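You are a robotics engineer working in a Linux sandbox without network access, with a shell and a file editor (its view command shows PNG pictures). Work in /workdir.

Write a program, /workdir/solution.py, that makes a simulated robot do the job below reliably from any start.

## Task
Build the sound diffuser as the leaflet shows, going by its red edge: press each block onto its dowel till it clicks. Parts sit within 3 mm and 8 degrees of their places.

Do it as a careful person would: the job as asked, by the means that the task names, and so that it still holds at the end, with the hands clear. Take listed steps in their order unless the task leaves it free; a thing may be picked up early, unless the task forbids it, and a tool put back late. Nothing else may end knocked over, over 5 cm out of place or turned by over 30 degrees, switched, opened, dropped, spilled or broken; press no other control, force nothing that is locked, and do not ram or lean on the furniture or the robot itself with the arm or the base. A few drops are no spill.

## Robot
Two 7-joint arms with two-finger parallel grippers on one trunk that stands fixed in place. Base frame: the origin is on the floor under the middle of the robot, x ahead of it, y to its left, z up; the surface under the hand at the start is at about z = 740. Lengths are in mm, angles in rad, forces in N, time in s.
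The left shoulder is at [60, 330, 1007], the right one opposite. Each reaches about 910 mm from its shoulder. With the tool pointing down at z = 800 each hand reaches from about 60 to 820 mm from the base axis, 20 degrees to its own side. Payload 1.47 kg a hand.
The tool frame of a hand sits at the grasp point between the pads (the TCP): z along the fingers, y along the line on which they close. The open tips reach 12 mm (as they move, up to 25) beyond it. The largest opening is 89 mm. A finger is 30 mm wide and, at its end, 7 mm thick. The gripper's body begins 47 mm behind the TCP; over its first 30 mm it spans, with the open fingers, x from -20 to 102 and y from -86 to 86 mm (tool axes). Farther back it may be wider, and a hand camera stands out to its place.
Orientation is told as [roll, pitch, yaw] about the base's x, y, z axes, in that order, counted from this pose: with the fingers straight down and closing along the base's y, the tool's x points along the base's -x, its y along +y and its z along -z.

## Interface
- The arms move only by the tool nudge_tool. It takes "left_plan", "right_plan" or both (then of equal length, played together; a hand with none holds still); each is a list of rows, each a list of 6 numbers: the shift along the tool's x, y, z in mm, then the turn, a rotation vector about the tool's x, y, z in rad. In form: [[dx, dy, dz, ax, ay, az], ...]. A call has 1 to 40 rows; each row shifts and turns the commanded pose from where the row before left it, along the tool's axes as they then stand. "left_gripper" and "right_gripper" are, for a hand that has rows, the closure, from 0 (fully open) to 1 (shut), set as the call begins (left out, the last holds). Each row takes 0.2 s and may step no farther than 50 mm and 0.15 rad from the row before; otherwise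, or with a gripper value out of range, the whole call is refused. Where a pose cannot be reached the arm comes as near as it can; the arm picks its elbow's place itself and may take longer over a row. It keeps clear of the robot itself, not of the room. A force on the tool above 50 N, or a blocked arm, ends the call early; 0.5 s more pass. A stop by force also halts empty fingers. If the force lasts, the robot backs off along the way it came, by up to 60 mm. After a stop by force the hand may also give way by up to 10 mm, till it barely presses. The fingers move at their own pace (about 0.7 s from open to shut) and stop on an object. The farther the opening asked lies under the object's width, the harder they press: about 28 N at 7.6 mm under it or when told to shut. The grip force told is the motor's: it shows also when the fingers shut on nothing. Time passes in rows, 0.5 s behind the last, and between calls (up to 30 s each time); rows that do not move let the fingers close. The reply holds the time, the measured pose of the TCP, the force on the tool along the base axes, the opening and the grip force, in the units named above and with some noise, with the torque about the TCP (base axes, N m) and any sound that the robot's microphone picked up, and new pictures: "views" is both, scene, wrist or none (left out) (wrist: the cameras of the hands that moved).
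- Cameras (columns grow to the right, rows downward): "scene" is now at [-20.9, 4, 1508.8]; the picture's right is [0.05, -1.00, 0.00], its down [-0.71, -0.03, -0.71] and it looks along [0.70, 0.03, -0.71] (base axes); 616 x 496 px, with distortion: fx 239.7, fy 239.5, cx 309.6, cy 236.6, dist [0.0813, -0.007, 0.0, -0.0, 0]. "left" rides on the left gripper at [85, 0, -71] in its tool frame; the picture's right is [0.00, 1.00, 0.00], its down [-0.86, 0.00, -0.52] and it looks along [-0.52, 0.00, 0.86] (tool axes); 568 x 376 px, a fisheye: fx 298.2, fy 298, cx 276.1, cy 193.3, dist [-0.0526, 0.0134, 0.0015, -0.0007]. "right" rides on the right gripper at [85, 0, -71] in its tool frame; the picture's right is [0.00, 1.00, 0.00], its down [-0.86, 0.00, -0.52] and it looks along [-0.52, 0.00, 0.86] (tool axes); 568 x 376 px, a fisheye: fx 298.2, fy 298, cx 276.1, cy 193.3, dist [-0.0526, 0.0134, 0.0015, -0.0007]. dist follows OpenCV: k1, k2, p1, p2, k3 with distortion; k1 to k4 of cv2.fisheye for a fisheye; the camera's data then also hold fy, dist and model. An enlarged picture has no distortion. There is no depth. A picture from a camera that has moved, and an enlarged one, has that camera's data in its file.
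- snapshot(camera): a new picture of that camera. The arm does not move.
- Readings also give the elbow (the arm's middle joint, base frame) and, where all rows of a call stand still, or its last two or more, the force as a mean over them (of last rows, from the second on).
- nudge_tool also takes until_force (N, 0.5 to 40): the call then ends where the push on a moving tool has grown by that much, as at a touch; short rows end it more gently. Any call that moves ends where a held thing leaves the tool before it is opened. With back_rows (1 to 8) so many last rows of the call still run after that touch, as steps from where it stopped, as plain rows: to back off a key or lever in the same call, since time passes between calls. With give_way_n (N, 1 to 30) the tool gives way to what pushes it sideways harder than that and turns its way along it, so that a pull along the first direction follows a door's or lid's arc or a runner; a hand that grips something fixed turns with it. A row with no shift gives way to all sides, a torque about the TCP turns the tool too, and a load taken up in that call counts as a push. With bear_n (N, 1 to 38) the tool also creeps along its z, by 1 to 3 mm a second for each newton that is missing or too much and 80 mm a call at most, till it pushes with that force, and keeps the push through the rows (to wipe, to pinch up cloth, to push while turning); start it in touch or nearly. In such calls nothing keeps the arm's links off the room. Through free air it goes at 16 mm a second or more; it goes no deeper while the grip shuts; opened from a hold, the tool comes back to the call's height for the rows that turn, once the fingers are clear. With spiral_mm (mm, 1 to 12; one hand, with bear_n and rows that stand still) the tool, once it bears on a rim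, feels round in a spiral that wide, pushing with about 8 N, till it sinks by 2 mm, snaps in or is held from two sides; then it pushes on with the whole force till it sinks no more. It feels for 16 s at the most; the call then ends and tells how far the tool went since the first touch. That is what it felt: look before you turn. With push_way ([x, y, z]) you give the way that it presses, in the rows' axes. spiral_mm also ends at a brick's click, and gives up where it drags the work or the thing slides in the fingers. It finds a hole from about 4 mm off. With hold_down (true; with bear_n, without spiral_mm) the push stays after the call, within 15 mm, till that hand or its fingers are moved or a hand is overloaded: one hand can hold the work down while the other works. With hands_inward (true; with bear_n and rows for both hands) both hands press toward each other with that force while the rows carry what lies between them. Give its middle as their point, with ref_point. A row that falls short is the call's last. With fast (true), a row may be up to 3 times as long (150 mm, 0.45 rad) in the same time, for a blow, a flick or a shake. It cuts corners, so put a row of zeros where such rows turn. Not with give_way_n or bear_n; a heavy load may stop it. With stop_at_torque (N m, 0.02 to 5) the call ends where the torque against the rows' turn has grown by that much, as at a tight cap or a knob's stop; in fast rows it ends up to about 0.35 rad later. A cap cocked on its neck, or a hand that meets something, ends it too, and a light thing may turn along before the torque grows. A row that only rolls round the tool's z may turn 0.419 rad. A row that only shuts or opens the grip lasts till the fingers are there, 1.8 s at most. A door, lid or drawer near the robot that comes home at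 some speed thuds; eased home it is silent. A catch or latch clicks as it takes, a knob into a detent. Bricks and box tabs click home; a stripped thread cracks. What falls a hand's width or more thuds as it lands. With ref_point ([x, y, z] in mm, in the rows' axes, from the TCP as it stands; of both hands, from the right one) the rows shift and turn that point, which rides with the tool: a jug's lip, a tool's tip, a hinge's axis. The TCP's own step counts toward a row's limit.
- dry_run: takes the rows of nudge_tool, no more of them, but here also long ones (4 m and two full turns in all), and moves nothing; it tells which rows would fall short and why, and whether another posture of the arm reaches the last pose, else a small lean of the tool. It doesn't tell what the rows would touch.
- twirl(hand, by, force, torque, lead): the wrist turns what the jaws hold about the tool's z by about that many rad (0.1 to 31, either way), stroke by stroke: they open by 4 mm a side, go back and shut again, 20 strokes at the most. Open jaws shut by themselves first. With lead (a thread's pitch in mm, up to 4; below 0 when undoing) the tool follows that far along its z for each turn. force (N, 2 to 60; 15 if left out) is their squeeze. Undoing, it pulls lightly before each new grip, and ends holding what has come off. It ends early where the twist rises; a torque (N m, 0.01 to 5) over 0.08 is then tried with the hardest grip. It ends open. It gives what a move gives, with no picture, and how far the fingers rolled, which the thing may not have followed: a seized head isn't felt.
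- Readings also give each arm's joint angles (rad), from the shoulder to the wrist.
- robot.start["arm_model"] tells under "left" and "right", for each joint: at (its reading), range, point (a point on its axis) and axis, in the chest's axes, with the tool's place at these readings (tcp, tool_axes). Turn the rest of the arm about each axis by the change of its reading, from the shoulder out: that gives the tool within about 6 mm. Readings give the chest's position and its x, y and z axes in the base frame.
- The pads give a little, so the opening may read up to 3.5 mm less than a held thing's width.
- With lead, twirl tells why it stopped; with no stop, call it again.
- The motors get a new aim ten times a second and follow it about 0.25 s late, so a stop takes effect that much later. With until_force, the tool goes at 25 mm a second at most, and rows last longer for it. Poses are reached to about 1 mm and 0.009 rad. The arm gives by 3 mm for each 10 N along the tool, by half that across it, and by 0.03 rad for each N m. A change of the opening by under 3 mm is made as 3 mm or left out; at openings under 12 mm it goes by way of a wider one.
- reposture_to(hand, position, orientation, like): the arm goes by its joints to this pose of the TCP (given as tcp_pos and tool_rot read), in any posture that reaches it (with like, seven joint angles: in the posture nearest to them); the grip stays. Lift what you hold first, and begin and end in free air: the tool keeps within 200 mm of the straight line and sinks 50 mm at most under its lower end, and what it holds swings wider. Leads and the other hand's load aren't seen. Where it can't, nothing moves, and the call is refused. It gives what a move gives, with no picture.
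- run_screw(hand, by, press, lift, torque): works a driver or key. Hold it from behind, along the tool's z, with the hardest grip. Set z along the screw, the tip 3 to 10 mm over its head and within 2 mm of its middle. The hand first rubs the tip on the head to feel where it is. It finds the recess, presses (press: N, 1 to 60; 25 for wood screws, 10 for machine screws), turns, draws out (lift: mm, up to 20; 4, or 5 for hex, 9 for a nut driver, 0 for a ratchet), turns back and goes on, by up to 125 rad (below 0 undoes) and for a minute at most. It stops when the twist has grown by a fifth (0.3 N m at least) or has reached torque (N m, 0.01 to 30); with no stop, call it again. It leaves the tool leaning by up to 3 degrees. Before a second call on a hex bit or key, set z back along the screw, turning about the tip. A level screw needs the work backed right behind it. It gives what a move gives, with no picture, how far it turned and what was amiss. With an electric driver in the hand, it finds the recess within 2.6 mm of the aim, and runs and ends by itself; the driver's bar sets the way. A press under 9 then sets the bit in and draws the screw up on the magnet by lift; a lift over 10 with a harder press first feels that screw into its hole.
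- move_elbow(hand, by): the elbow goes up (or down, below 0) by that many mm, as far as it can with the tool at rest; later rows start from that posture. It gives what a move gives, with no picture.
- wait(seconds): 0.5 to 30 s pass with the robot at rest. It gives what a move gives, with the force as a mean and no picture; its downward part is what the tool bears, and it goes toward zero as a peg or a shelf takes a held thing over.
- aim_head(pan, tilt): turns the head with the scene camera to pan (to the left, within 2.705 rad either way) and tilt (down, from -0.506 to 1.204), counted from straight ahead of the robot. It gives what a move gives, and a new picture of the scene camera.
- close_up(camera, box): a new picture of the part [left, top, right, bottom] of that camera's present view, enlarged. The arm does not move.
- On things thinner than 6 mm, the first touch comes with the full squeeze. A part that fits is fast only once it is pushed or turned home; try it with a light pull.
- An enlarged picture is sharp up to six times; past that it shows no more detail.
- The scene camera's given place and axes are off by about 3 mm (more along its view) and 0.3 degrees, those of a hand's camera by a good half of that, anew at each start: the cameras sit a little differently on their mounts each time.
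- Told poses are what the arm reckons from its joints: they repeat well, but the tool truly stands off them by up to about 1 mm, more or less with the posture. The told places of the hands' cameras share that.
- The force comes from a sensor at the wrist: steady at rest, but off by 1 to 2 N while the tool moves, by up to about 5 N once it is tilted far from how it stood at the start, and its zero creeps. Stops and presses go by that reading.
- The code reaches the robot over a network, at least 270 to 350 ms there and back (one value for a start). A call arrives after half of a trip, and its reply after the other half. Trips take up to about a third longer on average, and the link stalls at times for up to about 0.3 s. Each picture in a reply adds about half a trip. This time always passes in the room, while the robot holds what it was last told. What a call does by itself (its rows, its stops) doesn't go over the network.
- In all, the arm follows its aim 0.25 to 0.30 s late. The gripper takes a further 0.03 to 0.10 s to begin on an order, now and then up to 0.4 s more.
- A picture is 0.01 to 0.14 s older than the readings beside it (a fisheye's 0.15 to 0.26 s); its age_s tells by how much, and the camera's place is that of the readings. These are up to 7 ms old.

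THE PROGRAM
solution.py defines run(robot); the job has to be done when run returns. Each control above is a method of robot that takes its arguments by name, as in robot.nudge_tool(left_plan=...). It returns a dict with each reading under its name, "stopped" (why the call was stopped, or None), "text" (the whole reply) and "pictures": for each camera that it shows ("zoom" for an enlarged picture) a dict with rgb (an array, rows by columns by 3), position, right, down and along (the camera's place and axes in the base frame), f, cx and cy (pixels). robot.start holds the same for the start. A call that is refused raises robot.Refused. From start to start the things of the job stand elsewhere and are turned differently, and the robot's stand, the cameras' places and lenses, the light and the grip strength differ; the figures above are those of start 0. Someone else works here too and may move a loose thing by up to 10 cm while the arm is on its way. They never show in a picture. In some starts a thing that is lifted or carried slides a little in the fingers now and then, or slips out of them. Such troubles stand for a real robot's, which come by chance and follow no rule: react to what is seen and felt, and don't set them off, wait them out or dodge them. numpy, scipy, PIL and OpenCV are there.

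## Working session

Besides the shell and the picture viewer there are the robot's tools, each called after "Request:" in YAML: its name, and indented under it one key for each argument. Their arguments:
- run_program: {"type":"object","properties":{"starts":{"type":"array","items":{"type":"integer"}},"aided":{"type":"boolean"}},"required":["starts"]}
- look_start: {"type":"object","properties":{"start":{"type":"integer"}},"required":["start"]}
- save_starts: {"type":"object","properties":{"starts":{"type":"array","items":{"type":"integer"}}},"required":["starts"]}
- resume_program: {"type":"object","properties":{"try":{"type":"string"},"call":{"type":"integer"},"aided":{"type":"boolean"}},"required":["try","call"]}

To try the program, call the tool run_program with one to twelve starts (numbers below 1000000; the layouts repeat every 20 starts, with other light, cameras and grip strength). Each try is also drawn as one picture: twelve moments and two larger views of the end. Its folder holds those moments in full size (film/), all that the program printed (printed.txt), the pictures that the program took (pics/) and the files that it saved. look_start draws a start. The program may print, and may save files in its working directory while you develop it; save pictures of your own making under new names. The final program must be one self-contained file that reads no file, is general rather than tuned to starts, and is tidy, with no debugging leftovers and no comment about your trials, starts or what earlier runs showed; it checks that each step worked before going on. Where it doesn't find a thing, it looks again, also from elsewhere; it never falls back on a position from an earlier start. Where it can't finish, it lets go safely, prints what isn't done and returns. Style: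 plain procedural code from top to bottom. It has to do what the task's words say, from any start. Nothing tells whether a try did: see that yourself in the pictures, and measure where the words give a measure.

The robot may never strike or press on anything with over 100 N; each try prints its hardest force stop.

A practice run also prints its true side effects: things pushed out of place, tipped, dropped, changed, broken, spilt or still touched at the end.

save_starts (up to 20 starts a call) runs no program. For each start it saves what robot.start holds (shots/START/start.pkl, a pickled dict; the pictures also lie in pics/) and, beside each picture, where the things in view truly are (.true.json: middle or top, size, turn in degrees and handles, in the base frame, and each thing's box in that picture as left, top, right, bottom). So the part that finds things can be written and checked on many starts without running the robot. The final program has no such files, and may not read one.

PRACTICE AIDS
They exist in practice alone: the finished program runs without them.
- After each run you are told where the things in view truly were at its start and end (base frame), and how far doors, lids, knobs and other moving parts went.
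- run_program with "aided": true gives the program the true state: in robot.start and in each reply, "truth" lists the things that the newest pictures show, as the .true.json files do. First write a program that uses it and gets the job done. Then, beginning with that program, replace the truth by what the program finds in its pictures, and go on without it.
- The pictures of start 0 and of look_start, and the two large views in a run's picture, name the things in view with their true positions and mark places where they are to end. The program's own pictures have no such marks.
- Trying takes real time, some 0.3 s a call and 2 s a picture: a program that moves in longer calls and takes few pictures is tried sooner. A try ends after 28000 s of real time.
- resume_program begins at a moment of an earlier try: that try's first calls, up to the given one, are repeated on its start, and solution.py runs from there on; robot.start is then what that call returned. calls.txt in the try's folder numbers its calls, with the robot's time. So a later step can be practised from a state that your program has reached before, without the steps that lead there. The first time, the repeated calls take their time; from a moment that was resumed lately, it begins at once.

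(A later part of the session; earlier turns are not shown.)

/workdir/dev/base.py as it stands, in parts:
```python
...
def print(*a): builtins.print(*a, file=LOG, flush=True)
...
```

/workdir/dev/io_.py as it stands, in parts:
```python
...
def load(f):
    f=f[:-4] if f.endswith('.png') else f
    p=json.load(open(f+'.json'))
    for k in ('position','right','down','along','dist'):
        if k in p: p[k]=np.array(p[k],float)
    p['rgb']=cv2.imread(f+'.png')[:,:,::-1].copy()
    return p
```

```bash
cd /workdir; sed -n 800,1170p solution.py
```

```text
    fitting = {"dowel": (down > 0.8) & (lean == 0), "stand": down > 0.15, "lay": np.abs(down) < 0.8}[aim]
    fitting &= (np.abs((turned @ square)[:, 2, 1]) < 0.5) & (R[:, 2, 2] < -0.3)
    for q, Q in misses:
        other_way = (np.abs(R[:, :, 1] @ Q[:, 1]) < 0.99) | (R[:, :, 2] @ Q[:, 2] < 0.95)
        fitting &= other_way | (np.linalg.norm(p - q, axis=1) > 15)
    at_goal = tilt_of(square) ** 2 * {"dowel": 6, "stand": 1, "lay": 0}[aim]
    cost = cost + tilt_of(R) ** 2 + at_goal
    cost = cost + (np.abs(gp[:, 2] + 14 * gR[:, 2, 2]) / 60 if aim == "lay" else -gp[:, 2] / 100)
    numbers = np.flatnonzero(fitting)
    options = [(c + 0.5 * arms[hand]["parked"], numbers[i], q, hand) for hand in SIDES
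               for c, i, q in reachable(hand, p[numbers], R[numbers], cost[numbers])]
    best, placings = None, {}
    for base, i, q, hand in sorted(options, key=lambda option: option[0]):
        if best and base > best["cost"] - 0.3 or len(placings) > 60:
            break
        grip = (-square[i].T @ (gp[i] + (tip_of(WIDTH) - 6) * (gR[i, :, 2] - square[i, :, 2])), square[i].T)
        span = span_of(block["kind"], grip)
        for opening in np.minimum(span + np.array([18, 5 + 2 * least]) + 36 * abs(lean[i]) + 50 * abs(skew), 88):
            found = station(hand, p[i], R[i], q, opening, box_of(block), others, least)
            if found:
                break
        if not found or skew and hand_room(p[i], R[i], span + 8, others) < 0:
            continue
        key = (hand, *np.round(grip[0] / 2), *np.round(grip[1][:, 2], 1))
        if key not in placings:
            placings[key] = plan_place(hand, block, grip, targets)
        place = placings[key]
        if place:
            total = base + place["cost"] - at_goal[i] + 0.3 * max(7 - found[0], 0)
            if not best or total < best["cost"]:
                grasp = block["R"].T @ (p[i] - block["p"]), block["R"].T @ R[i]
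                best = dict(cost=total, block=block, aim=aim, aside=aside, hand=hand, grasp=grasp, grip=grip,
                            opening=opening, least=least, above=found[1], tool=R[i], q=found[2])
    return best


def plan_view(hands, target, sights, costs, hidden_by):
    """A hand, tool pose and joint angles that put its camera on one of the sights (offsets from the target), or None."""
    poses = []
    for sight, cost in zip(sights, costs):
        if not screened(target + sight, target + np.vstack([8 * EYE, -8 * EYE]), hidden_by).any():
            for yaw, off in itertools.product(np.arange(12) * np.pi / 6, (0.1, 0.35, 0.55)):
                R, ray = turn(UP, yaw) @ DOWN, np.array([-np.sin(off), 0, np.cos(off)])
                R = Rotation.align_vectors([-unit(sight)], [R @ ray])[0].as_matrix() @ R
                poses.append((target + sight - R @ CAMERA, R, cost + tilt_of(R) ** 2 + abs(off - 0.35)))
    if not poses:
        return None
    p, R, cost = map(np.array, zip(*poses))
    options = [(c + 0.5 * arms[hand]["parked"], i, q, hand) for hand in hands for c, i, q in reachable(hand, p, R, cost)]
    others = obstacles()
    for total, i, q, hand in sorted(options, key=lambda option: option[0]):
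        if hand_room(p[i], R[i], arms[hand]["opening"], others) > 15:
            return dict(cost=total, hand=hand, above=p[i], tool=R[i], q=q)
    return None


# ---------------------------------------------------------------- moving

def learn_arms(start):
    chest, axes = np.array(start["chest position"]), np.array(start["chest axes"])
    for hand in SIDES:
        model = start["arm_model"][hand]
        arms[hand] = dict(at=np.array(model["at"]), range=np.array(model["range"]), point=chest + model["point"] @ axes,
                          axis=unit(model["axis"] @ axes), tcp=chest + model["tcp"] @ axes,
                          tool=Rotation.from_matrix((model["tool_axes"] @ axes).T).as_matrix(),
                          aim=measured(hand), opening=start[hand + "_gripper_width"], grip=None, parked=False)


def measured(hand):
    return np.array(now[hand + "_tcp_pos"]), Rotation.from_euler("xyz", now[hand + "_tool_rot"]).as_matrix() @ DOWN


def command(control, **arguments):
    """Calls one of the robot's controls and keeps its readings and the sounds of the dowels."""
    reply = control(**arguments)
    now.update(reply)
    sounds.extend(re.findall("snap|pop", str(reply.get("heard"))))
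    return reply


def glide(robot, hand, poses, step=40.0, **options):
    """Takes the tool straight through these poses. Returns whether a touch ended the move."""
    (p, R), rows, line = arms[hand]["aim"], [], []
    for q, Q in poses:
        twist = turn_vector(R.T @ Q)
        count = int(max(np.linalg.norm(q - p) / step, np.linalg.norm(twist) / 0.14)) + 1
        for _ in range(count):
            rows.append(np.r_[R.T @ (q - p) / count, twist / count].tolist())
            R = R @ turn(twist / count)
        line += [(spot, Q) for spot in np.linspace(p, q, int(np.linalg.norm(q - p) * 4) + 2)]
        p, R = q, Q
    stopped = command(robot.nudge_tool, **{hand + "_plan": rows}, **options)["stopped"]
    place, tool = measured(hand)
    touched = bool(stopped) and "until_force" in options
    arms[hand]["aim"] = min(line, key=lambda pose: np.linalg.norm(pose[0] - place)) if touched else (p, R)
    if stopped and not touched or np.linalg.norm(arms[hand]["aim"][0] - place) > 5:
        arms[hand]["aim"] = place, tool
        raise Trouble(f"the {hand} hand fell short: {stopped or 'it did not reach its aim'}")
    check_hold(hand)
    return touched


def rise(robot, hand, by):
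    """Takes the tool straight up into free air, where the readings tell again which pose it is commanded to."""
    count = int(by / 25) + 1
    command(robot.nudge_tool, **{hand + "_plan": [[*(measured(hand)[1][2] * by / count), 0, 0, 0]] * count})
    arms[hand]["aim"] = measured(hand)
    check_hold(hand)


def push(robot, hand, force, depth):
    """Pushes slowly straight down till this force is reached, giving way to the sides, and eases off again."""
    p, R = arms[hand]["aim"]
    rows = [[*(-2 * R[2]), 0, 0, 0]] * (depth // 2)
    if not command(robot.nudge_tool, **{hand + "_plan": rows}, until_force=force, give_way_n=2)["stopped"]:
        lag = measured(hand)[0][2] - p[2] + depth
        command(robot.nudge_tool, **{hand + "_plan": [[*(lag / 5 * R[2]), 0, 0, 0]] * 5})
    arms[hand]["aim"] = measured(hand)


def feel_round(robot, hand):
    """Bears lightly on the rim that the held block stands on and circles till it sinks."""
    way = -arms[hand]["aim"][1][2]
    command(robot.nudge_tool, **{hand + "_plan": [[0.0] * 6] * 2}, bear_n=10, spiral_mm=3, push_way=way.tolist())
    arms[hand]["aim"] = measured(hand)


def check_hold(hand):
    if arms[hand]["grip"] and now[hand + "_gripper_width"] < WIDTH - 12:
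        raise Trouble("a block slipped out of the fingers")


def set_opening(robot, hand, opening):
    command(robot.nudge_tool, **{hand + "_plan": [[0.0] * 6], hand + "_gripper": float(np.clip(1 - opening / 88.5, 0, 1))})
    arms[hand]["opening"] = max(opening, now[hand + "_gripper_width"], WIDTH)


def swing(robot, hand, p, R, q):
    """Goes to a pose by the joints, in legs so short that the robot takes no way of its own choosing."""
    start = np.array(now[hand + "_joint angles"])
    postures = np.linspace(start, q, int(np.abs(q - start).max() / 0.9) + 2)[1:]
    for posture, (place, tool) in zip(postures, [*zip(*forward(hand, postures)[:2])][:-1] + [(p, R)]):
        angles = Rotation.from_matrix(tool @ DOWN).as_euler("xyz")
        try:
            reply = command(robot.reposture_to, hand=hand, position=place.tolist(), orientation=angles.tolist(),
                            like=posture.tolist())
        except robot.Refused:
            between = np.linspace(now[hand + "_joint angles"], posture, 9)[1:-1]
            glide(robot, hand, [*zip(*forward(hand, between)[:2]), (place, tool)])
            continue
        arms[hand]["aim"] = measured(hand) if reply["stopped"] else (place, tool)
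        check_hold(hand)
        if reply["stopped"]:
            raise Trouble(f"the {hand} arm was stopped: {reply['stopped']}")


def along_way(hand, postures):
    """The tool's poses in small steps along the way through these postures."""
    q = np.vstack([np.linspace(a, b, int(np.abs(a - b).max() / 0.04) + 2) for a, b in zip(postures, postures[1:])])
    return forward(hand, q)[:2]


def way_room(hand, p, R, wanted):
    """The least room that the hand and its load have at these poses; it is told only till it falls under the wanted."""
    arm, least = arms[hand], np.inf
    boxes, others = hand_boxes(arm["opening"]), obstacles(arm.get("block"))
    if arm["grip"]:
        boxes.append((*arm["grip"], half_of(arm["block"]["kind"])))
    for i in np.argsort(np.arange(len(p)) % 5, kind="stable"):
        least = min(least, room(placed(boxes, p[i], R[i]), others))
        if least < wanted:
            break
    return least


def raised(hand, q, by):
    """A stop above this posture, where the shoulder has lifted the whole arm by that angle."""
    q = q - by * np.eye(7)[1]
    p, R = forward(hand, q[None])[:2]
    return [(p[0], R[0], q)] if by else []


def drawn_in(hand, q):
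    """Stops nearer to the robot than this posture, at the same height."""
    p, R = forward(hand, q[None])[:2]
    places = p - np.outer([140, 280], EYE[0])
    postures, strain = inverse(hand, places, np.array([R[0], R[0]]), q)
    return [[(places[i], R[0], postures[i])] for i in np.flatnonzero((strain < np.inf) & (places[:, 0] > 400))]


def plan_way(hand, goal):
    """The stops on a way to the goal that has room. A block is carried low, above all near the board's far edge."""
    here, grip, ways = np.array(now[hand + "_joint angles"]), arms[hand]["grip"], []
    lifts, end = (0, 0.06, 0.12, 0.25, 0.45), (goal["above"], goal["tool"], goal["q"])
    for first in lifts:
        vias = drawn_in(hand, here - first * np.eye(7)[1]) if grip else []
        for via, last in itertools.product([[]] + vias, lifts):
            stops = raised(hand, here, first) + via + raised(hand, goal["q"], last) + [end]
            p, R = along_way(hand, [here] + [stop[2] for stop in stops])
            cost = first + last + 0.1 * len(stops)
            if grip:
                x, _, z = (p + R @ grip[0]).T
                cost += np.sum(((z - TABLE) / 200) ** 3 * (1 + 4 * (x > world["board"][0][0]))) / 20
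            ways.append((cost, stops, p, R))
    ways.sort(key=lambda way: way[0])
    wanted = min(18, way_room(hand, p[[0, -1]], R[[0, -1]], -np.inf) - 2)
    for less in (0, 6, 12, 25, np.inf):
        for cost, stops, p, R in ways:
            if way_room(hand, p, R, wanted - less) >= wanted - less:
                return stops


def travel(robot, hand, goal):
    """Parks the other arm and takes this one to the goal."""
    if not goal.get("parked"):
        park(robot, "left" if hand == "right" else "right")
    arms[hand]["parked"] = False
    for stop in plan_way(hand, goal):
        swing(robot, hand, *stop)


def park(robot, hand):
    if not arms[hand]["parked"]:
        p, R = np.array([330, 600 * SIDES[hand], 1050.0]), turn(UP, np.pi + 0.8 * SIDES[hand]) @ DOWN
        travel(robot, hand, dict(above=p, tool=R, q=inverse(hand, p[None], R[None])[0][0], parked=True))
        arms[hand]["parked"] = True


# ---------------------------------------------------------------- looking

def tidy(pic):
    return {key: np.array(value) if isinstance(value, (list, tuple)) else value for key, value in pic.items()}


def picture(robot, hand):
    """A picture of the hand's camera with the fingers blanked out; under "plain" it holds the same with them."""
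    pic = classify(tidy(command(robot.snapshot, camera=hand)["pictures"][hand]), hand)
    colours = pic["colours"].copy()
    for p, R, half in placed(hand_boxes(now[hand + "_gripper_width"])[:10], *measured(hand)):
        colours[silhouette(pic, (p, R, half + 1.5))] = UNSEEN
    return dict(pic, colours=colours, plain=pic)


def enlarged(robot, camera, pic, spots):
    """A close-up of the part of a picture that holds these pixel places."""
    size = pic["rgb"].shape[1::-1]
    box = np.r_[np.clip(spots.min(0), 0, np.subtract(size, 24)), np.clip(spots.max(0), 24, size)]
    reply = command(robot.close_up, camera=camera, box=[int(side) for side in box])
    return classify(tidy(reply["pictures"]["zoom"]), camera)


def scene_pictures(robot, pan=0.0, tilt=0.8):
    """The head camera's whole view, and close-ups of the table's left, right and front."""
    whole = tidy(command(robot.aim_head, pan=pan, tilt=tilt)["pictures"]["scene"])
    regions = [((480, 900), (-90, 520)), ((480, 900), (-580, 30)), ((250, 540), (-450, 450))]
    tiles = [enlarged(robot, "scene", whole, project(whole, ground(xs, ys, BOARD).reshape(-1, 3))) for xs, ys in regions]
    for tile, arm in itertools.product(tiles, arms.values()):
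        tile["colours"][silhouette(tile, (arm["point"][0], EYE, np.array([110, 150, 120])))] = UNSEEN
    return classify(whole, "scene"), tiles


def view_from_above(robot, hands, place, height):
    sights = [np.array([back, 0, height]) for back in (-20, -70, -120, 30)]
    view = plan_view(hands, np.r_[place, BOARD], sights, [0, 0.3, 0.6, 0.3], [])
    if view is None:
        return []
    travel(robot, view["hand"], view)
    return [picture(robot, view["hand"])]


def find_things(robot):
    """Finds the board, the panel and the leaflet and reads the leaflet, turning the head if need be."""
    for pan, tilt in ((0.0, 0.8), (0.25, 0.7), (-0.25, 0.7), (0.0, 0.55)):
        whole, tiles = scene_pictures(robot, pan, tilt)
        world["board"] = world["board"] or find_board(tiles)
        world["panel"] = world["panel"] or find_panel(tiles)
        leaflet = world["board"] and find_leaflet(whole)
        if leaflet and world["figure"] is None:
            frame, world["leaflet"] = leaflet[0].reshape(2, 2), leaflet[1]
            world["figure"] = read_figure(enlarged(robot, "scene", whole, frame + [[-8, -4], [8, 8]]))
        if world["panel"] and world["figure"] is not None:
            return
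    if world["panel"] and world["leaflet"]:
        p, R, _ = world["leaflet"]
        corner = p + R @ [-40, -120, -60]
        for hand, side in itertools.product(SIDES, (0, 120, -120)):
            view = plan_view([hand], corner, [R @ [-260, side, 200]], [0], [])
            if view and world["figure"] is None:
                view_from_above(robot, [hand], world["panel"][0][:2], 330)
                travel(robot, hand, view)
                pic = picture(robot, hand)
                world["figure"] = read_figure(enlarged(robot, hand, pic, project(pic, corner) + [[-130], [130]]))


def panel_parts():
    """The panel's model with the blocks that sit on it."""
    return PANEL_PARTS + [(dowel_foot(b["cell"]) + UP * LENGTHS[b["kind"]] / 2, half_of(b["kind"]), b["kind"])
                          for b in blocks if b["cell"]]


def move_panel(p, R):
    world["panel"] = p, R
    for block in blocks:
        if block["cell"]:
            block["p"], block["R"] = cell_pose(block["cell"])[0] + UP * LENGTHS[block["kind"]] / 2, R


def survey(robot, thorough=False):
    """Looks the table over with all three cameras and finds the panel and the loose blocks anew."""
    middle = world["board"][0][:2]
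    places = {hand: [middle + [15, side * 110], middle + [15, side * 290]] for hand, side in SIDES.items()}
    views = []
    for hand, side in SIDES.items():
        extra = [middle + [-270, side * 130], middle + [-200, side * 400], middle + [110, side * 200]] if thorough else []
        for place in places[hand] + extra:
            views += view_from_above(robot, [hand], place, 280 if thorough else 340)
        park(robot, hand)
    tiles, parts = scene_pictures(robot)[1], panel_parts()
    panel = find_panel(views, parts, [world["panel"], find_panel(tiles, parts)])
    if panel is None:
        raise Trouble("the panel is not to be seen")
    shift = panel[0] - (find_panel(tiles, parts, [panel]) or panel)[0]
    for tile in tiles:
        tile["position"] = tile["position"] + shift * (np.linalg.norm(shift) < 25)
    world["board"] = find_board(tiles) or world["board"]
    move_panel(*panel)
    blocks[:] = count_blocks(tiles + views, [b for b in blocks if b["cell"]])
    if thorough and short_of(blocks):
        for pic in tiles + views:
            pic["colours"][silhouette(pic, world["leaflet"])] = UNSEEN
        blocks[:] = count_blocks(tiles + views, list(blocks), behind=True)


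def refresh(pic, block):
    """Corrects the poses of a block and of its neighbours by a picture from close by.

    The camera's place is least sure along its view, so each block is put back to its height along the line of sight.
    A short block is nearly a cube, so it is tried both standing and lying."""
    for other in sorted(blocks, key=lambda b: b is not block):
        if other["cell"] or np.linalg.norm(other["p"] - block["p"]) > 130:
            continue
        (p, R, half), kind, tilt = box_of(other), other["kind"], 0.06 * (not other["flat"])
        around, starts, fits = [box_of(b) for b in blocks if b is not other], [(p, R)], []
        if other is block and kind == CREAM and other["flat"]:
            floor, way = p[2] - np.abs(R[2]) @ half, R[:, np.abs(R[2]).argmin()]
            yaws = np.arctan2(way[1], way[0]) + np.array([0, np.pi / 2])
            starts += [resting(kind, p[:2], floor, yaw, upright(block)) for yaw in yaws]
        for start in starts:
            p, R, share = fit([pic], block_parts(kind), *start, around, [6, 6, 2.5, tilt, tilt, 0.15], (9, 5, 3, 2))
            own, bare, _ = cover(footprint([pic], dict(other, p=p, R=R)), kind)
            sight, sunk = p - pic["position"], start[0][2] - p[2]
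            if abs(sunk) < 7 and (share > 0.5 and bare < 0.15 or share > 0.75 and own > 0.25):
                fits.append((share + 0.15 * (start is starts[0]), p + sight * sunk / min(sight[2], -60), R))
        if fits:
            _, p, R = max(fits, key=lambda found: found[0])
            other.update(p=p, R=R, known=other["known"] and R[:, 2] @ other["R"][:, 2] > 0.7)
        elif other is block:
            raise Trouble(f"a {NAMES[kind]} block is not where it was")


def check_end(robot, hand, pic, block, end):
    """Learns from one end face where a block's hole is. Returns whether the picture told it."""
    p, R, half = box_of(block)
    corners = p + np.array(list(itertools.product((-24, 24), (-24, 24), [end * half[2]]))) @ R.T
    others = [box_of(b) for b in blocks if b is not block]
    if hole_mark(pic, block, end, others) is None:
        return False
    mark = hole_mark(enlarged(robot, hand, pic, project(pic, corners)), block, end, others)
    if mark is None or 0.08 < mark < 0.11:
        return False
    if (mark > 0.1) == (end > 0):
```

```bash
cd /workdir; sed -n 1170,1531p solution.py
```

```text
    if (mark > 0.1) == (end > 0):
        block["R"] = R @ turn(EYE[0], np.pi)
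    block["known"] = True
    return True


def look_for_hole(robot, block):
    """Looks at the ends of a lying block till one of them tells where its hole is."""
    block["looked"], views = True, []
    others = [box_of(b) for b in blocks if b is not block] + fixtures()[-1:]
    for end in (1, -1):
        normal = end * block["R"][:, 2]
        sights = [far * turn(UP, side) @ (np.cos(high) * normal + np.sin(high) * UP)
                  for far, side, high in itertools.product((160, 220), (0, -0.4, 0.4, -0.75, 0.75), (0.6, 0.8, 1.0))]
        sights = [sight for sight in sights if unit(sight) @ normal > 0.48]
        costs = [np.linalg.norm(sight) / 150 - 3 * unit(sight) @ normal for sight in sights]
        view = plan_view(SIDES, block["p"] + normal * (LENGTHS[block["kind"]] / 2 + 9), sights, costs, others)
        views += [(view, end)] if view else []
    for view, end in sorted(views, key=lambda pair: pair[0]["cost"]):
        travel(robot, view["hand"], view)
        pic = picture(robot, view["hand"])
        refresh(pic, block)
        if check_end(robot, view["hand"], pic, block, end):
            return


def check_grip(robot, hand, hemmed_in=False):
    """Measures how the held block sits in the fingers, where it may have slid. Returns the picture.

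    Between its neighbours little of it shows, so there only a very clear slide counts."""
    arm, pic = arms[hand], picture(robot, hand)
    check_hold(hand)
    (p, R), (gp, gR), best = measured(hand), arm["grip"], (None, None, 0.0)
    seated, parts = [box_of(b) for b in blocks if b["cell"]], block_parts(arm["block"]["kind"])
    slips = itertools.product((0, -8, 8, -16, 16), (0, 7, -7, 14, 21, -14), (0, -0.2, 0.2))
    for slide, sink, pitch in sorted(slips, key=lambda slip: np.linalg.norm(np.multiply(slip, [1, 1, 50]))):
        start = p + R @ (gp + [slide, 0, sink]), R @ turn(EYE[1], pitch) @ gR
        q, Q, share = fit([pic["plain"]], parts, *start, seated, [4, 2, 4, 0.004, 0.1, 0.004], (5, 3, 1.5, 0.8), R)
        change = np.linalg.norm(q - p - R @ gp) / 250 + np.linalg.norm(turn_vector(Q.T @ R @ gR)) / 3
        best = max(best, (q, Q, share - change), key=lambda found: found[2])
        if best[2] > 0.88:
            break
    if best[2] > (0.8 if hemmed_in else 0.4):
        arm["grip"] = R.T @ (best[0] - p), R.T @ best[1]
    elif not hemmed_in:
        raise Trouble("the block is not seen in the fingers")
    arm["square"] = best[2] > 0.7 and now[hand + "_gripper_width"] < WIDTH + 0.9
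    return pic


# ---------------------------------------------------------------- the job

def clicked():
    return sounds[-1:] == ["snap"]


def held_box(hand):
    (p, R), (gp, gR) = measured(hand), arms[hand]["grip"]
    return p + R @ gp, R @ gR, half_of(arms[hand]["block"]["kind"])


def take(robot, move):
    """Picks a block up as planned. Returns False if a last look shows that the plan no longer fits."""
    hand, block, (gp, gR) = move["hand"], move["block"], move["grasp"]
    travel(robot, hand, move)
    set_opening(robot, hand, move["opening"])
    pic = picture(robot, hand)
    planned = block["p"] + block["R"] @ gp
    refresh(pic, block)
    if upright(block) and not block["known"]:
        check_end(robot, hand, pic, block, 1)
    p, R = block["p"] + block["R"] @ gp, block["R"] @ gR
    cramped = hand_room(p, R, move["opening"], obstacles()) < move["least"] - 1.5
    if cramped or np.linalg.norm(turn_vector(R.T @ move["tool"])) > 0.5:
        return False
    above = p + move["above"] - planned
    misses.append((p, R))
    if glide(robot, hand, [(above, R), (p, R)], until_force=8) and np.linalg.norm(measured(hand)[0] - p) > 3:
        raise Trouble("the fingers met something on the way to a block")
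    set_opening(robot, hand, 0)
    if abs(now[hand + "_gripper_width"] - span_of(block["kind"], move["grip"])) > 4:
        raise Trouble("the fingers did not close on a block")
    misses.pop()
    arms[hand].update(block=block, grip=move["grip"])
    glide(robot, hand, [(above, R)], step=20)
    check_grip(robot, hand)
    return True


def let_go(robot, hand, height):
    arms[hand].update(block=None, grip=None)
    set_opening(robot, hand, max(now[hand + "_gripper_width"] + 14 * (now[hand + "_grip_force"] > 3), WIDTH + 14))
    rise(robot, hand, height)


def set_down(robot, hand, place):
    """Sets the held block on the table at the planned place."""
    block, (gp, gR) = arms[hand]["block"], arms[hand]["grip"]
    R = place["R"] @ gR.T
    p = place["p"] - R @ gp
    glide(robot, hand, [(p + 45 * UP, R)])
    if not glide(robot, hand, [(p - 12 * UP, R)], until_force=5) or abs(held_box(hand)[0][2] - place["p"][2]) > 9:
        check_grip(robot, hand)
    rest = held_box(hand)[0]
    if rest[2] > place["p"][2] + 9:
        raise Trouble("a block did not come down on the table")
    block.update(p=np.r_[rest[:2], place["p"][2]], R=place["R"], flat=True, looked=False, urgent=False)
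    block["known"] &= not upright(block)
    let_go(robot, hand, max(55, 2 * place["p"][2] - TABLE + 38 - measured(hand)[0][2]))


def press_top(robot, hand, top):
    """Presses on a block's top with the shut finger tips till it clicks."""
    R = arms[hand]["aim"][1]
    tips = R @ [-15 * np.clip(12 * R[2, 0], -1, 1), 0, tip_of(0)]
    set_opening(robot, hand, 0)
    glide(robot, hand, [(top + 8 * UP - tips, R)])
    for force in (26, 36):
        if not clicked():
            push(robot, hand, force, 56)
    rise(robot, hand, 40)


def soles_height(hand, foot):
    p, R, half = held_box(hand)
    return (p - half[2] * R[:, 2] - foot)[2]


def lower(robot, hand, cell, foot):
    """Squares the held block to the panel and lowers it toward the dowel's foot, shying from each neighbour's rim.

    Returns the height of the highest thing that it may come to stand on."""
    (gp, gR), panel, (_, held, half) = arms[hand]["grip"], world["panel"][1], held_box(hand)
    sole = gp - gR[:, 2] * half[2]
    R = max(panel @ QUARTERS, key=lambda Q: np.trace(Q.T @ held)) @ gR.T
    glide(robot, hand, [(foot + soles_height(hand, foot) * UP - R @ sole, R)])
    tops = {b["cell"]: LENGTHS[b["kind"]] for b in blocks if b["cell"]}
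    rims = [(tops.get((cell[0] + dy, cell[1] + dx), 0), panel @ [dx, dy, 0]) for dx, dy in ((1, 0), (-1, 0), (0, 1), (0, -1))]
    home, path = foot - measured(hand)[1] @ sole, []
    for level in sorted({top for top, _ in rims if top}, reverse=True):
        aside = -0.9 * sum(way for top, way in rims if top == level)
        path += [home + aside + (level + h) * UP for h in (4, -3)]
    glide(robot, hand, [(spot, R) for spot in path + [home + (DOWEL + 4) * UP, home + 2 * UP]], until_force=6)
    return max(DOWEL, *[top for top, _ in rims])


def engage(robot, hand, cell, pic):
    """Slips the held block onto the dowel of this cell with a light hand. Returns the place of the dowel's foot."""
    for _ in range(3):
        around = [box_of(b) for b in blocks if not b["cell"] and b is not arms[hand]["block"]] + [held_box(hand)]
        p, R, share = fit([pic], panel_parts(), *world["panel"], around, [5, 5, 3, 0.001, 0.001, 0.05], (7, 4, 2, 1.2))
        if share < 0.45:
            raise Trouble("the panel is not where it was")
        move_panel(np.r_[p[:2], PANEL_TOP], turn(UP, np.arctan2(R[1, 0], R[0, 0])))
        foot = np.r_[cell_pose(cell)[0][:2], p[2]]
        start = soles_height(hand, foot)
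        highest = lower(robot, hand, cell, foot)
        for _ in range(3):
            if soles_height(hand, foot) < DOWEL + 4:
                push(robot, hand, 10, 24)
            if clicked() or not DOWEL / 2 <= soles_height(hand, foot) < highest + 6:
                break
            feel_round(robot, hand)
        if not clicked():
            check_grip(robot, hand, hemmed_in=True)
        if clicked() or soles_height(hand, foot) < DOWEL / 2:
            return foot
        rise(robot, hand, start - soles_height(hand, foot))
        pic = check_grip(robot, hand)
    raise Trouble("a block did not go onto its dowel")


def seat(robot, hand, cell, pic):
    """Puts the held block onto the dowel of this cell, lets go and presses it till it clicks."""
    block = arms[hand]["block"]
    length = LENGTHS[block["kind"]]
    sounds.clear()
    try:
        foot = engage(robot, hand, cell, pic)
        block.update(p=cell_pose(cell)[0] + UP * length / 2, R=world["panel"][1], known=True)
        let_go(robot, hand, 32)
        press_top(robot, hand, foot + UP * length)
    finally:
        if clicked():
            block["cell"] = cell
            arms[hand].update(block=None, grip=None)
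            move_panel(*world["panel"])


def bring(robot, hand, aims, aside):
    """Takes the held block to a goal of the first of these aims that its grip allows; a dowel needs a square grip."""
    arm, block = arms[hand], arms[hand]["block"]
    for aim in aims:
        place = (aim != "dowel" or arm["square"]) and plan_place(hand, block, arm["grip"], goals(block, aim, aside))
        if place:
            travel(robot, hand, place)
            pic = check_grip(robot, hand)
            if aim != "dowel":
                return set_down(robot, hand, place)
            if arm["square"]:
                return seat(robot, hand, place["cell"], pic)
    raise Trouble("there is no place for the block as it sits in the fingers")


def best_move(candidates, aside=False, least=2.5, skew=0.0):
    """The cheapest move that brings one of these blocks nearer to its dowel, or else just aside."""
    moves = []
    for block in candidates:
        if upright(block):
            aims = {"stand": 0} if aside else {"dowel": 0, "stand": 6}
        elif aside:
            aims = {"lay": 0}
        else:
            aims = {"stand": 0, "lay": 4} if block["known"] else {"lay": 2}
        for aim, extra in aims.items():
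            bonus = extra - 4 * (inside_board(block["p"]) < -50 and not aside)
            if not moves or bonus < min(cost for cost, _ in moves):
                move = plan_move(block, aim, obstacles(block), aside, least, skew)
                moves += [(move["cost"] + bonus, move)] if move else []
    return min(moves, key=lambda pair: pair[0])[1] if moves else None


def last_resort(candidates):
    """A move that takes one of these blocks aside with hardly any room for the fingers, or with a skew."""
    for least, skew in ((0.5, 0.0), (1.5, 0.3), (1.5, -0.3), (1.5, 0.6), (1.5, -0.6)):
        move = best_move(candidates, True, least, skew)
        if move:
            return move
    return None


def over_dowels(block):
    p, R = cell_pose((1, 2))
    return gaps([box_of(block)], [(p + 100 * UP, R, np.array([2.5 * PITCH - 5, 1.5 * PITCH - 5, 100]))]).min() < 0


def walled_in(block):
    """Whether the block will be much harder to get at once the panel is built up to its kind."""
    if gaps([box_of(block)], fixtures()[-1:]) > 130:
        return False
    walls = [(cell_pose(cell)[0] + UP * LENGTHS[kind] / 2, world["panel"][1], half_of(kind))
             for kind in range(block["kind"] + 1) for cell in free_cells(kind)]
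    others, costs = [box_of(b) for b in blocks if b["cell"] or b["kind"] > block["kind"]] + fixtures(), []
    for boxes in (walls + others, others):
        move = plan_move(block, "stand" if upright(block) else "lay", boxes, False, 3.0)
        costs.append(move["cost"] if move else np.inf)
        if costs[0] < 6:
            return False
    return costs[0] > costs[1] + 2


def neighbours(these):
    loose = [b for b in blocks if not b["cell"] and inside_board(b["p"]) > -50 and all(b is not t for t in these)]
    return [b for b in loose if any(gaps([box_of(b)], [box_of(t)]) < 45 for t in these)]


def next_move(kind):
    """The next move toward seating the blocks of this kind.

    Blocks that lie over the dowels or that the work would wall in are fetched first,
    and an awkward grasp waits till its neighbours are cleared away."""
    loose = [b for b in blocks if not b["cell"]]
    for block in loose:
        if "urgent" not in block:
            block["urgent"] = over_dowels(block) or walled_in(block)
    wanted, urgent = [b for b in loose if b["kind"] == kind], [b for b in loose if b["urgent"]]
    if not wanted:
        raise Trouble(f"a {NAMES[kind]} block is not to be found")
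    move = (best_move([b for b in wanted if b["urgent"]]) or best_move(urgent, aside=True)
            or best_move(neighbours(urgent), aside=True) or last_resort([b for b in urgent if over_dowels(b)])
            or best_move(wanted))
    if not move or move["cost"] > 6.5 and not move["block"]["urgent"]:
        clearing = best_move(neighbours([move["block"]] if move else wanted), aside=True)
        if clearing and (not move or clearing["cost"] < 4.5):
            move = clearing
    move = move or last_resort(wanted) or last_resort(neighbours(wanted))
    if not move:
        raise Trouble(f"no hand gets at a {NAMES[kind]} block")
    return move


def advance(robot, kind):
    """Does one step toward seating a block of this kind."""
    move = next_move(kind)
    block = move["block"]
    if not (upright(block) or block["known"] or block.get("looked") or move["aside"]):
        look_for_hole(robot, block)
    elif take(robot, move):
        bring(robot, move["hand"], [move["aim"], "stand", "lay"], move["aside"])


def back_off(robot, hand):
    """Leaves whatever the hand was doing: sets down what it still holds and takes it up, open."""
    arm = arms[hand]
    arm["aim"] = measured(hand)
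    if arm["grip"] and now[hand + "_gripper_width"] > WIDTH - 12:
        try:
            rise(robot, hand, 30)
            return bring(robot, hand, ["stand", "lay"], False)
        except Trouble:
            arm["grip"], (p, R) = None, arm["aim"]
            if now[hand + "_gripper_width"] > WIDTH - 12:
                glide(robot, hand, [(p - 250 * UP, R)], until_force=5)
    if arm["parked"]:
        return
    let_go(robot, hand, 50)


def build(robot):
    """Seats the blocks kind by kind, in the leaflet's order; after any trouble it looks the table over again.

    A kind that can't be finished gets a second turn at the end."""
    stale = True
    for kind in list(range(4)) * 2:
        fruitless = 0
        for _ in range(50):
            left = len(free_cells(kind))
            if not left or fruitless > 4:
                break
            try:
                if stale:
                    for hand in SIDES:
                        back_off(robot, hand)
                    survey(robot, thorough=fruitless > 2)
                    if fruitless <= 2 and (len(blocks) < sum(COUNTS) or min(inside_board(b["p"]) for b in blocks) < -40):
                        survey(robot, thorough=True)
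                    stale = False
                advance(robot, kind)
            except (Trouble, robot.Refused) as trouble:
                print("Looking again:", trouble)
                stale, fruitless = True, fruitless + 1
            if len(free_cells(kind)) < left:
                fruitless = 0


def run(robot):
    now.update(robot.start)
    learn_arms(robot.start)
    world.update(board=None, panel=None, leaflet=None, figure=None)
    for _ in range(3):
        try:
            for hand in SIDES:
                park(robot, hand)
            find_things(robot)
            break
        except (Trouble, robot.Refused) as trouble:
            print("Looking again:", trouble)
    missing = [name for name in ("board", "panel", "figure") if world[name] is None]
    if missing:
        print("Nothing is done: not found:", ", ".join(missing))
        return
    build(robot)
    for hand, step in itertools.product(SIDES, (back_off, park)):
        try:
            step(robot, hand)
        except (Trouble, robot.Refused) as trouble:
            print("While leaving:", trouble)
    left = [f"{len(free_cells(kind))} {NAMES[kind]}" for kind in range(4) if free_cells(kind)]
    if left:
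        print("Not done: blocks still off their dowels:", ", ".join(left))
    else:
        print("All 15 blocks have clicked onto their dowels.")
```

```bash
cd /workdir; ls dev | head -100; ls runs | tail -30; (cd dev && python lint.py)
```

```text
acc.pkl
base.py
build.sh
bundle.py
bundle2.py
check031.py
col.pkl
col.py
col2.py
col3.py
crop.py
drv_behind.py
drv_end.py
drv_leaf.py
drv_skew.py
ds.py
ds_first.py
e1.py
ed.py
final_030.py
final_033.py
grip.py
grips_012_start21.pkl
grips_012_start29.pkl
io_.py
lay0.pkl
lay21.pkl
lay22.pkl
lay24.pkl
lay26.pkl
lay29.pkl
lay30.pkl
lay32.pkl
lay33.pkl
lay38.pkl
lg.sh
lint.py
m.png
m031.png
mc1.txt
mkres.py
mont.py
o0.txt
o1.txt
pan.py
pan0.npy
pan1.npy
parts
parts_020
parts_021
parts_026
parts_028
parts_029
parts_030
parts_033
rp.py
s1.txt
s2.txt
show.py
sol.py
sol_new.py
sol_old.py
stuck1.pkl
sv.py
t1.py
t_111.py
t_111b.py
t_all.py
t_behind.py
t_cast.py
t_census.py
t_drop.py
t_eq.py
t_grip.py
t_hole.py
t_leaf.py
t_legs.py
t_mc.py
t_pan.py
t_pan2.py
t_pan3.py
t_plan.py
t_reach.py
t_rf.py
t_rf2.py
t_sim.py
t_skew.py
t_stats.py
t_sv.py
t_sw.py
t_way.py
tile.py
vis.py
032_start111
032_start112
032_start113
032_start114
032_start115
032_start116
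032_start117
032_start118
032_start119
033_start111
033_start131
034_start120
034_start121
034_start122
034_start123
034_start124
034_start125
034_start126
034_start127
034_start128
035_start129
035_start130
035_start132
035_start133
035_start134
035_start135
035_start136
035_start137
035_start138
035_start139
unused top ['run']
1532 lines; over 130: []
[]
```

```bash
cd /workdir/runs/035_start135; ls; cat printed.txt | head -60; tail -8 calls.txt | cut -c1-260; wc -l calls.txt
```

```text
calls.txt
film
film.png
pics
printed.txt
solution.py
Looking again: the fingers did not close on a block
Looking again: a block slipped out of the fingers
Looking again: the left hand fell short: stopped in row 3 (left hand): the held thing left the tool; the commanded pose is now the measured one
All 15 blocks have clicked onto their dowels.
857 1636.0 s nudge_tool
858 1637.2 s nudge_tool
859 1640.9 s nudge_tool
860 1642.2 s nudge_tool
861 1643.8 s nudge_tool
862 1645.3 s nudge_tool
863 1647.1 s reposture_to
864 1649.7 s reposture_to
864 calls.txt
```

```bash
cd /workdir; cat dev/drv_end.py; cat dev/mkres.py; cat dev/build.sh
```

```text
def run(robot):
    now.update(robot.start)
    learn_arms(robot.start)
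    world.update(board=None, panel=None, leaflet=None, figure=None)
    for hand in SIDES:
        park(robot, hand)
    find_things(robot)
    survey(robot)
    global grasps
    whole = grasps
    def grasps(kind):
        g = whole(kind); keep = np.abs(g[1][:, 2, 1]) > 0.7
        return [x[keep] for x in g]
    for kind in (0, 1, 2, 0, 1, 2):
        skew = 0.0
        try:
            move = best_move([b for b in blocks if b["kind"] == kind and not upright(b) and inside_board(b["p"]) > 0], aside=True, least=1.5, skew=skew)
            if not move:
                note("none", skew); continue
            note("MOVE", skew, move["block"]["kind"], move["block"]["p"], move["opening"], move["info"])
            if take(robot, move):
                note("width", now[move["hand"] + "_gripper_width"])
                bring(robot, move["hand"], ["lay"], True)
        except Trouble as t:
            note("TROUBLE", t, now["left_gripper_width"], now["right_gripper_width"])
            for hand in SIDES:
                back_off(robot, hand)
            survey(robot)
"""mkres.py run t start : writes ../solution.py that goes on from a saved survey"""
import sys,pickle,base64,zlib,re,numpy as np
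run,t,s=sys.argv[1],int(sys.argv[2]),sys.argv[3]
w,seated,_=pickle.load(open(f'../runs/{run}/sv_{t:04d}.pkl','rb'))
st=pickle.load(open(f'../shots/{s}/start.pkl','rb')); st={k:v for k,v in st.items() if k not in('pictures','truth')}
seated=[{k:v for k,v in b.items() if k!='pixels'} for b in seated]
cast=float(re.search(r"float64\(([-0-9.e]+)",open(f'../runs/{run}/log.txt').read())[1])
blob=base64.b64encode(zlib.compress(pickle.dumps((w,seated,st,cast))))
open('../solution.py','w').write(open('sol.py').read()+f'''

def run(robot):
    import base64, zlib
    w, seated, st, cast = pickle.loads(zlib.decompress(base64.b64decode({blob!r})))
    now.update(st); now.update(robot.start)
    learn_arms(dict(st, **{{k: v for k, v in robot.start.items() if "width" in k}}))
    world.update(w); blocks[:] = seated; casts["scene"] = cast
    build(robot)
    for hand in SIDES:
        park(robot, hand)
    print([len(free_cells(k)) for k in range(4)])
''')
#!/bin/bash
# usage: build.sh [final]
cd /workdir/dev
cat parts/*.py > sol.py
if [ "$1" = final ]; then grep -v '# dbg$' sol.py > ../solution.py; else cp sol.py ../solution.py; fi
python -m py_compile ../solution.py
```

```bash
cd /workdir; f=$(ls shots/0/pics/*.true.json | head -1); python - "$f" <<'E'
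import json,sys
d=json.load(open(sys.argv[1]))
print(type(d)); 
x=d if isinstance(d,list) else d.get('things',d)
for t in list(x)[:4]: print(t)
E
cd runs/035_start135; ls film; ls pics | grep -v json | tr '\n' ' ' | cut -c1-3000
```

```text
<class 'dict'>
{'name': 'diffuser backing panel', 'centre': [616.0, -50.0, 765.0], 'size': [214.0, 155.0, 27.0], 'yaw': -90.0, 'tilt': 0, 'foot_top_z': [752.0, 779.0], 'box': [-11, 192, 62, 252]}
{'name': 'tall diffuser block', 'centre': [815.0, 156.0, 771.0], 'size': [38.0, 38.0, 105.0], 'yaw': -71.0, 'tilt': 90, 'foot_top_z': [752.0, 790.0]}
{'name': 'tall diffuser block', 'centre': [796.0, -227.0, 771.0], 'size': [38.0, 38.0, 105.0], 'yaw': 73.0, 'tilt': 90, 'foot_top_z': [752.0, 790.0], 'box': [0, 252, 28, 284]}
{'name': 'tall diffuser block', 'centre': [759.0, 182.0, 804.0], 'size': [38.0, 38.0, 105.0], 'yaw': -90.0, 'tilt': 0, 'foot_top_z': [752.0, 857.0], 'box': [78, 263, 119, 316]}
00_0s.png
01_43s.png
02_89s.png
03_172s.png
04_248s.png
05_404s.png
06_560s.png
07_810s.png
08_949s.png
09_1171s.png
10_1374s.png
11_1650s.png
000_left.png 000_right.png 000_scene.png 009_scene.png 010_zoom.png 011_zoom.png 012_zoom.png 013_zoom.png 017_left.png 019_left.png 026_right.png 029_right.png 032_scene.png 033_zoom.png 034_zoom.png 035_zoom.png 039_left.png 040_zoom.png 048_left.png 050_left.png 057_right.png 059_right.png 062_scene.png 063_zoom.png 064_zoom.png 065_zoom.png 069_right.png 070_zoom.png 075_right.png 087_left.png 089_left.png 095_right.png 098_right.png 100_scene.png 101_zoom.png 102_zoom.png 103_zoom.png 107_left.png 109_left.png 111_left.png 114_left.png 117_left.png 123_right.png 125_right.png 130_right.png 134_right.png 137_right.png 141_scene.png 142_zoom.png 143_zoom.png 144_zoom.png 149_right.png 150_zoom.png 154_right.png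 156_right.png 161_right.png 174_left.png 175_zoom.png 180_left.png 185_left.png 189_left.png 199_left.png 201_zoom.png 205_left.png 208_left.png 217_left.png 222_left.png 226_left.png 234_left.png 235_zoom.png 240_left.png 243_left.png 247_left.png 258_left.png 264_left.png 267_left.png 271_left.png 273_left.png 280_left.png 281_zoom.png 286_left.png 290_left.png 296_left.png 306_left.png 307_zoom.png 311_left.png 314_left.png 318_left.png 329_left.png 335_left.png 338_left.png 342_left.png 347_left.png 355_left.png 356_zoom.png 360_left.png 364_left.png 369_left.png 379_left.png 380_zoom.png 384_left.png 388_left.png 395_left.png 405_left.png 411_right.png 416_right.png 420_right.png 424_right.png 433_right.png 434_zoom.png 440_right.png 444_right.png 448_right.png 456_right.png 457_zoom.png 462_right.png 465_right.png 469_right.png 481_right.png 482_zoom.png 489_right.png 493_right.png 496_right.png 503_right.png 507_right.png 513_right.png 524_right.png 525_zoom.png 529_right.png 531_right.png 538_right.png 549_left.png 550_zoom.png 554_left.png 557_left.png 561_left.png 573_left.png 578_right.png 581_right.png 585_right.png 588_right.png 594_right.png 595_zoom.png 601_right.png 605_right.png 611_right.png 620_right.png 621_zoom.png 625_right.png 628_right.png 633_right.png 642_right.png 643_zoom.png 647_right.png 651_right.png 656_right.png 666_right.png 667_zoom.png 671_right.png 674_right.png 678_right.png 680_right.png 684_right.png 693_right.png 694_zoom.png 698_right.png 701_right.png 716_left.png 717_zoom.png 721_left.png 724_left.png 727_left.png 729_left.png 736_left.png 748_right.png 754_left.png 755_zoom.png 762_right.png 766_right.png 776_right.png 786_right.png 787_zoom.png 791_right.png 795_right.png 799_right.png 809_right.png 810_zoom.png 818_left.png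 822_left.png 826_left.png 835_left.png 836_zoom.png 843_left.png 845_left.png 850_right.png 852_right.png 854_scene.png 855_zoom.png 856_zoom.png 857_zoom.png 860_left.png 862_left.png 864_left.png 866_left.png 869_left.png 874_right.png 876_right.png 880_right.png 884_right.png 887_right.png 890_scene.png 891_zoom.png 892_zoom.png 893_zoom.png 897_right.png 898_zoom.png 902_right.png 905_right.png 909_right.png 
```

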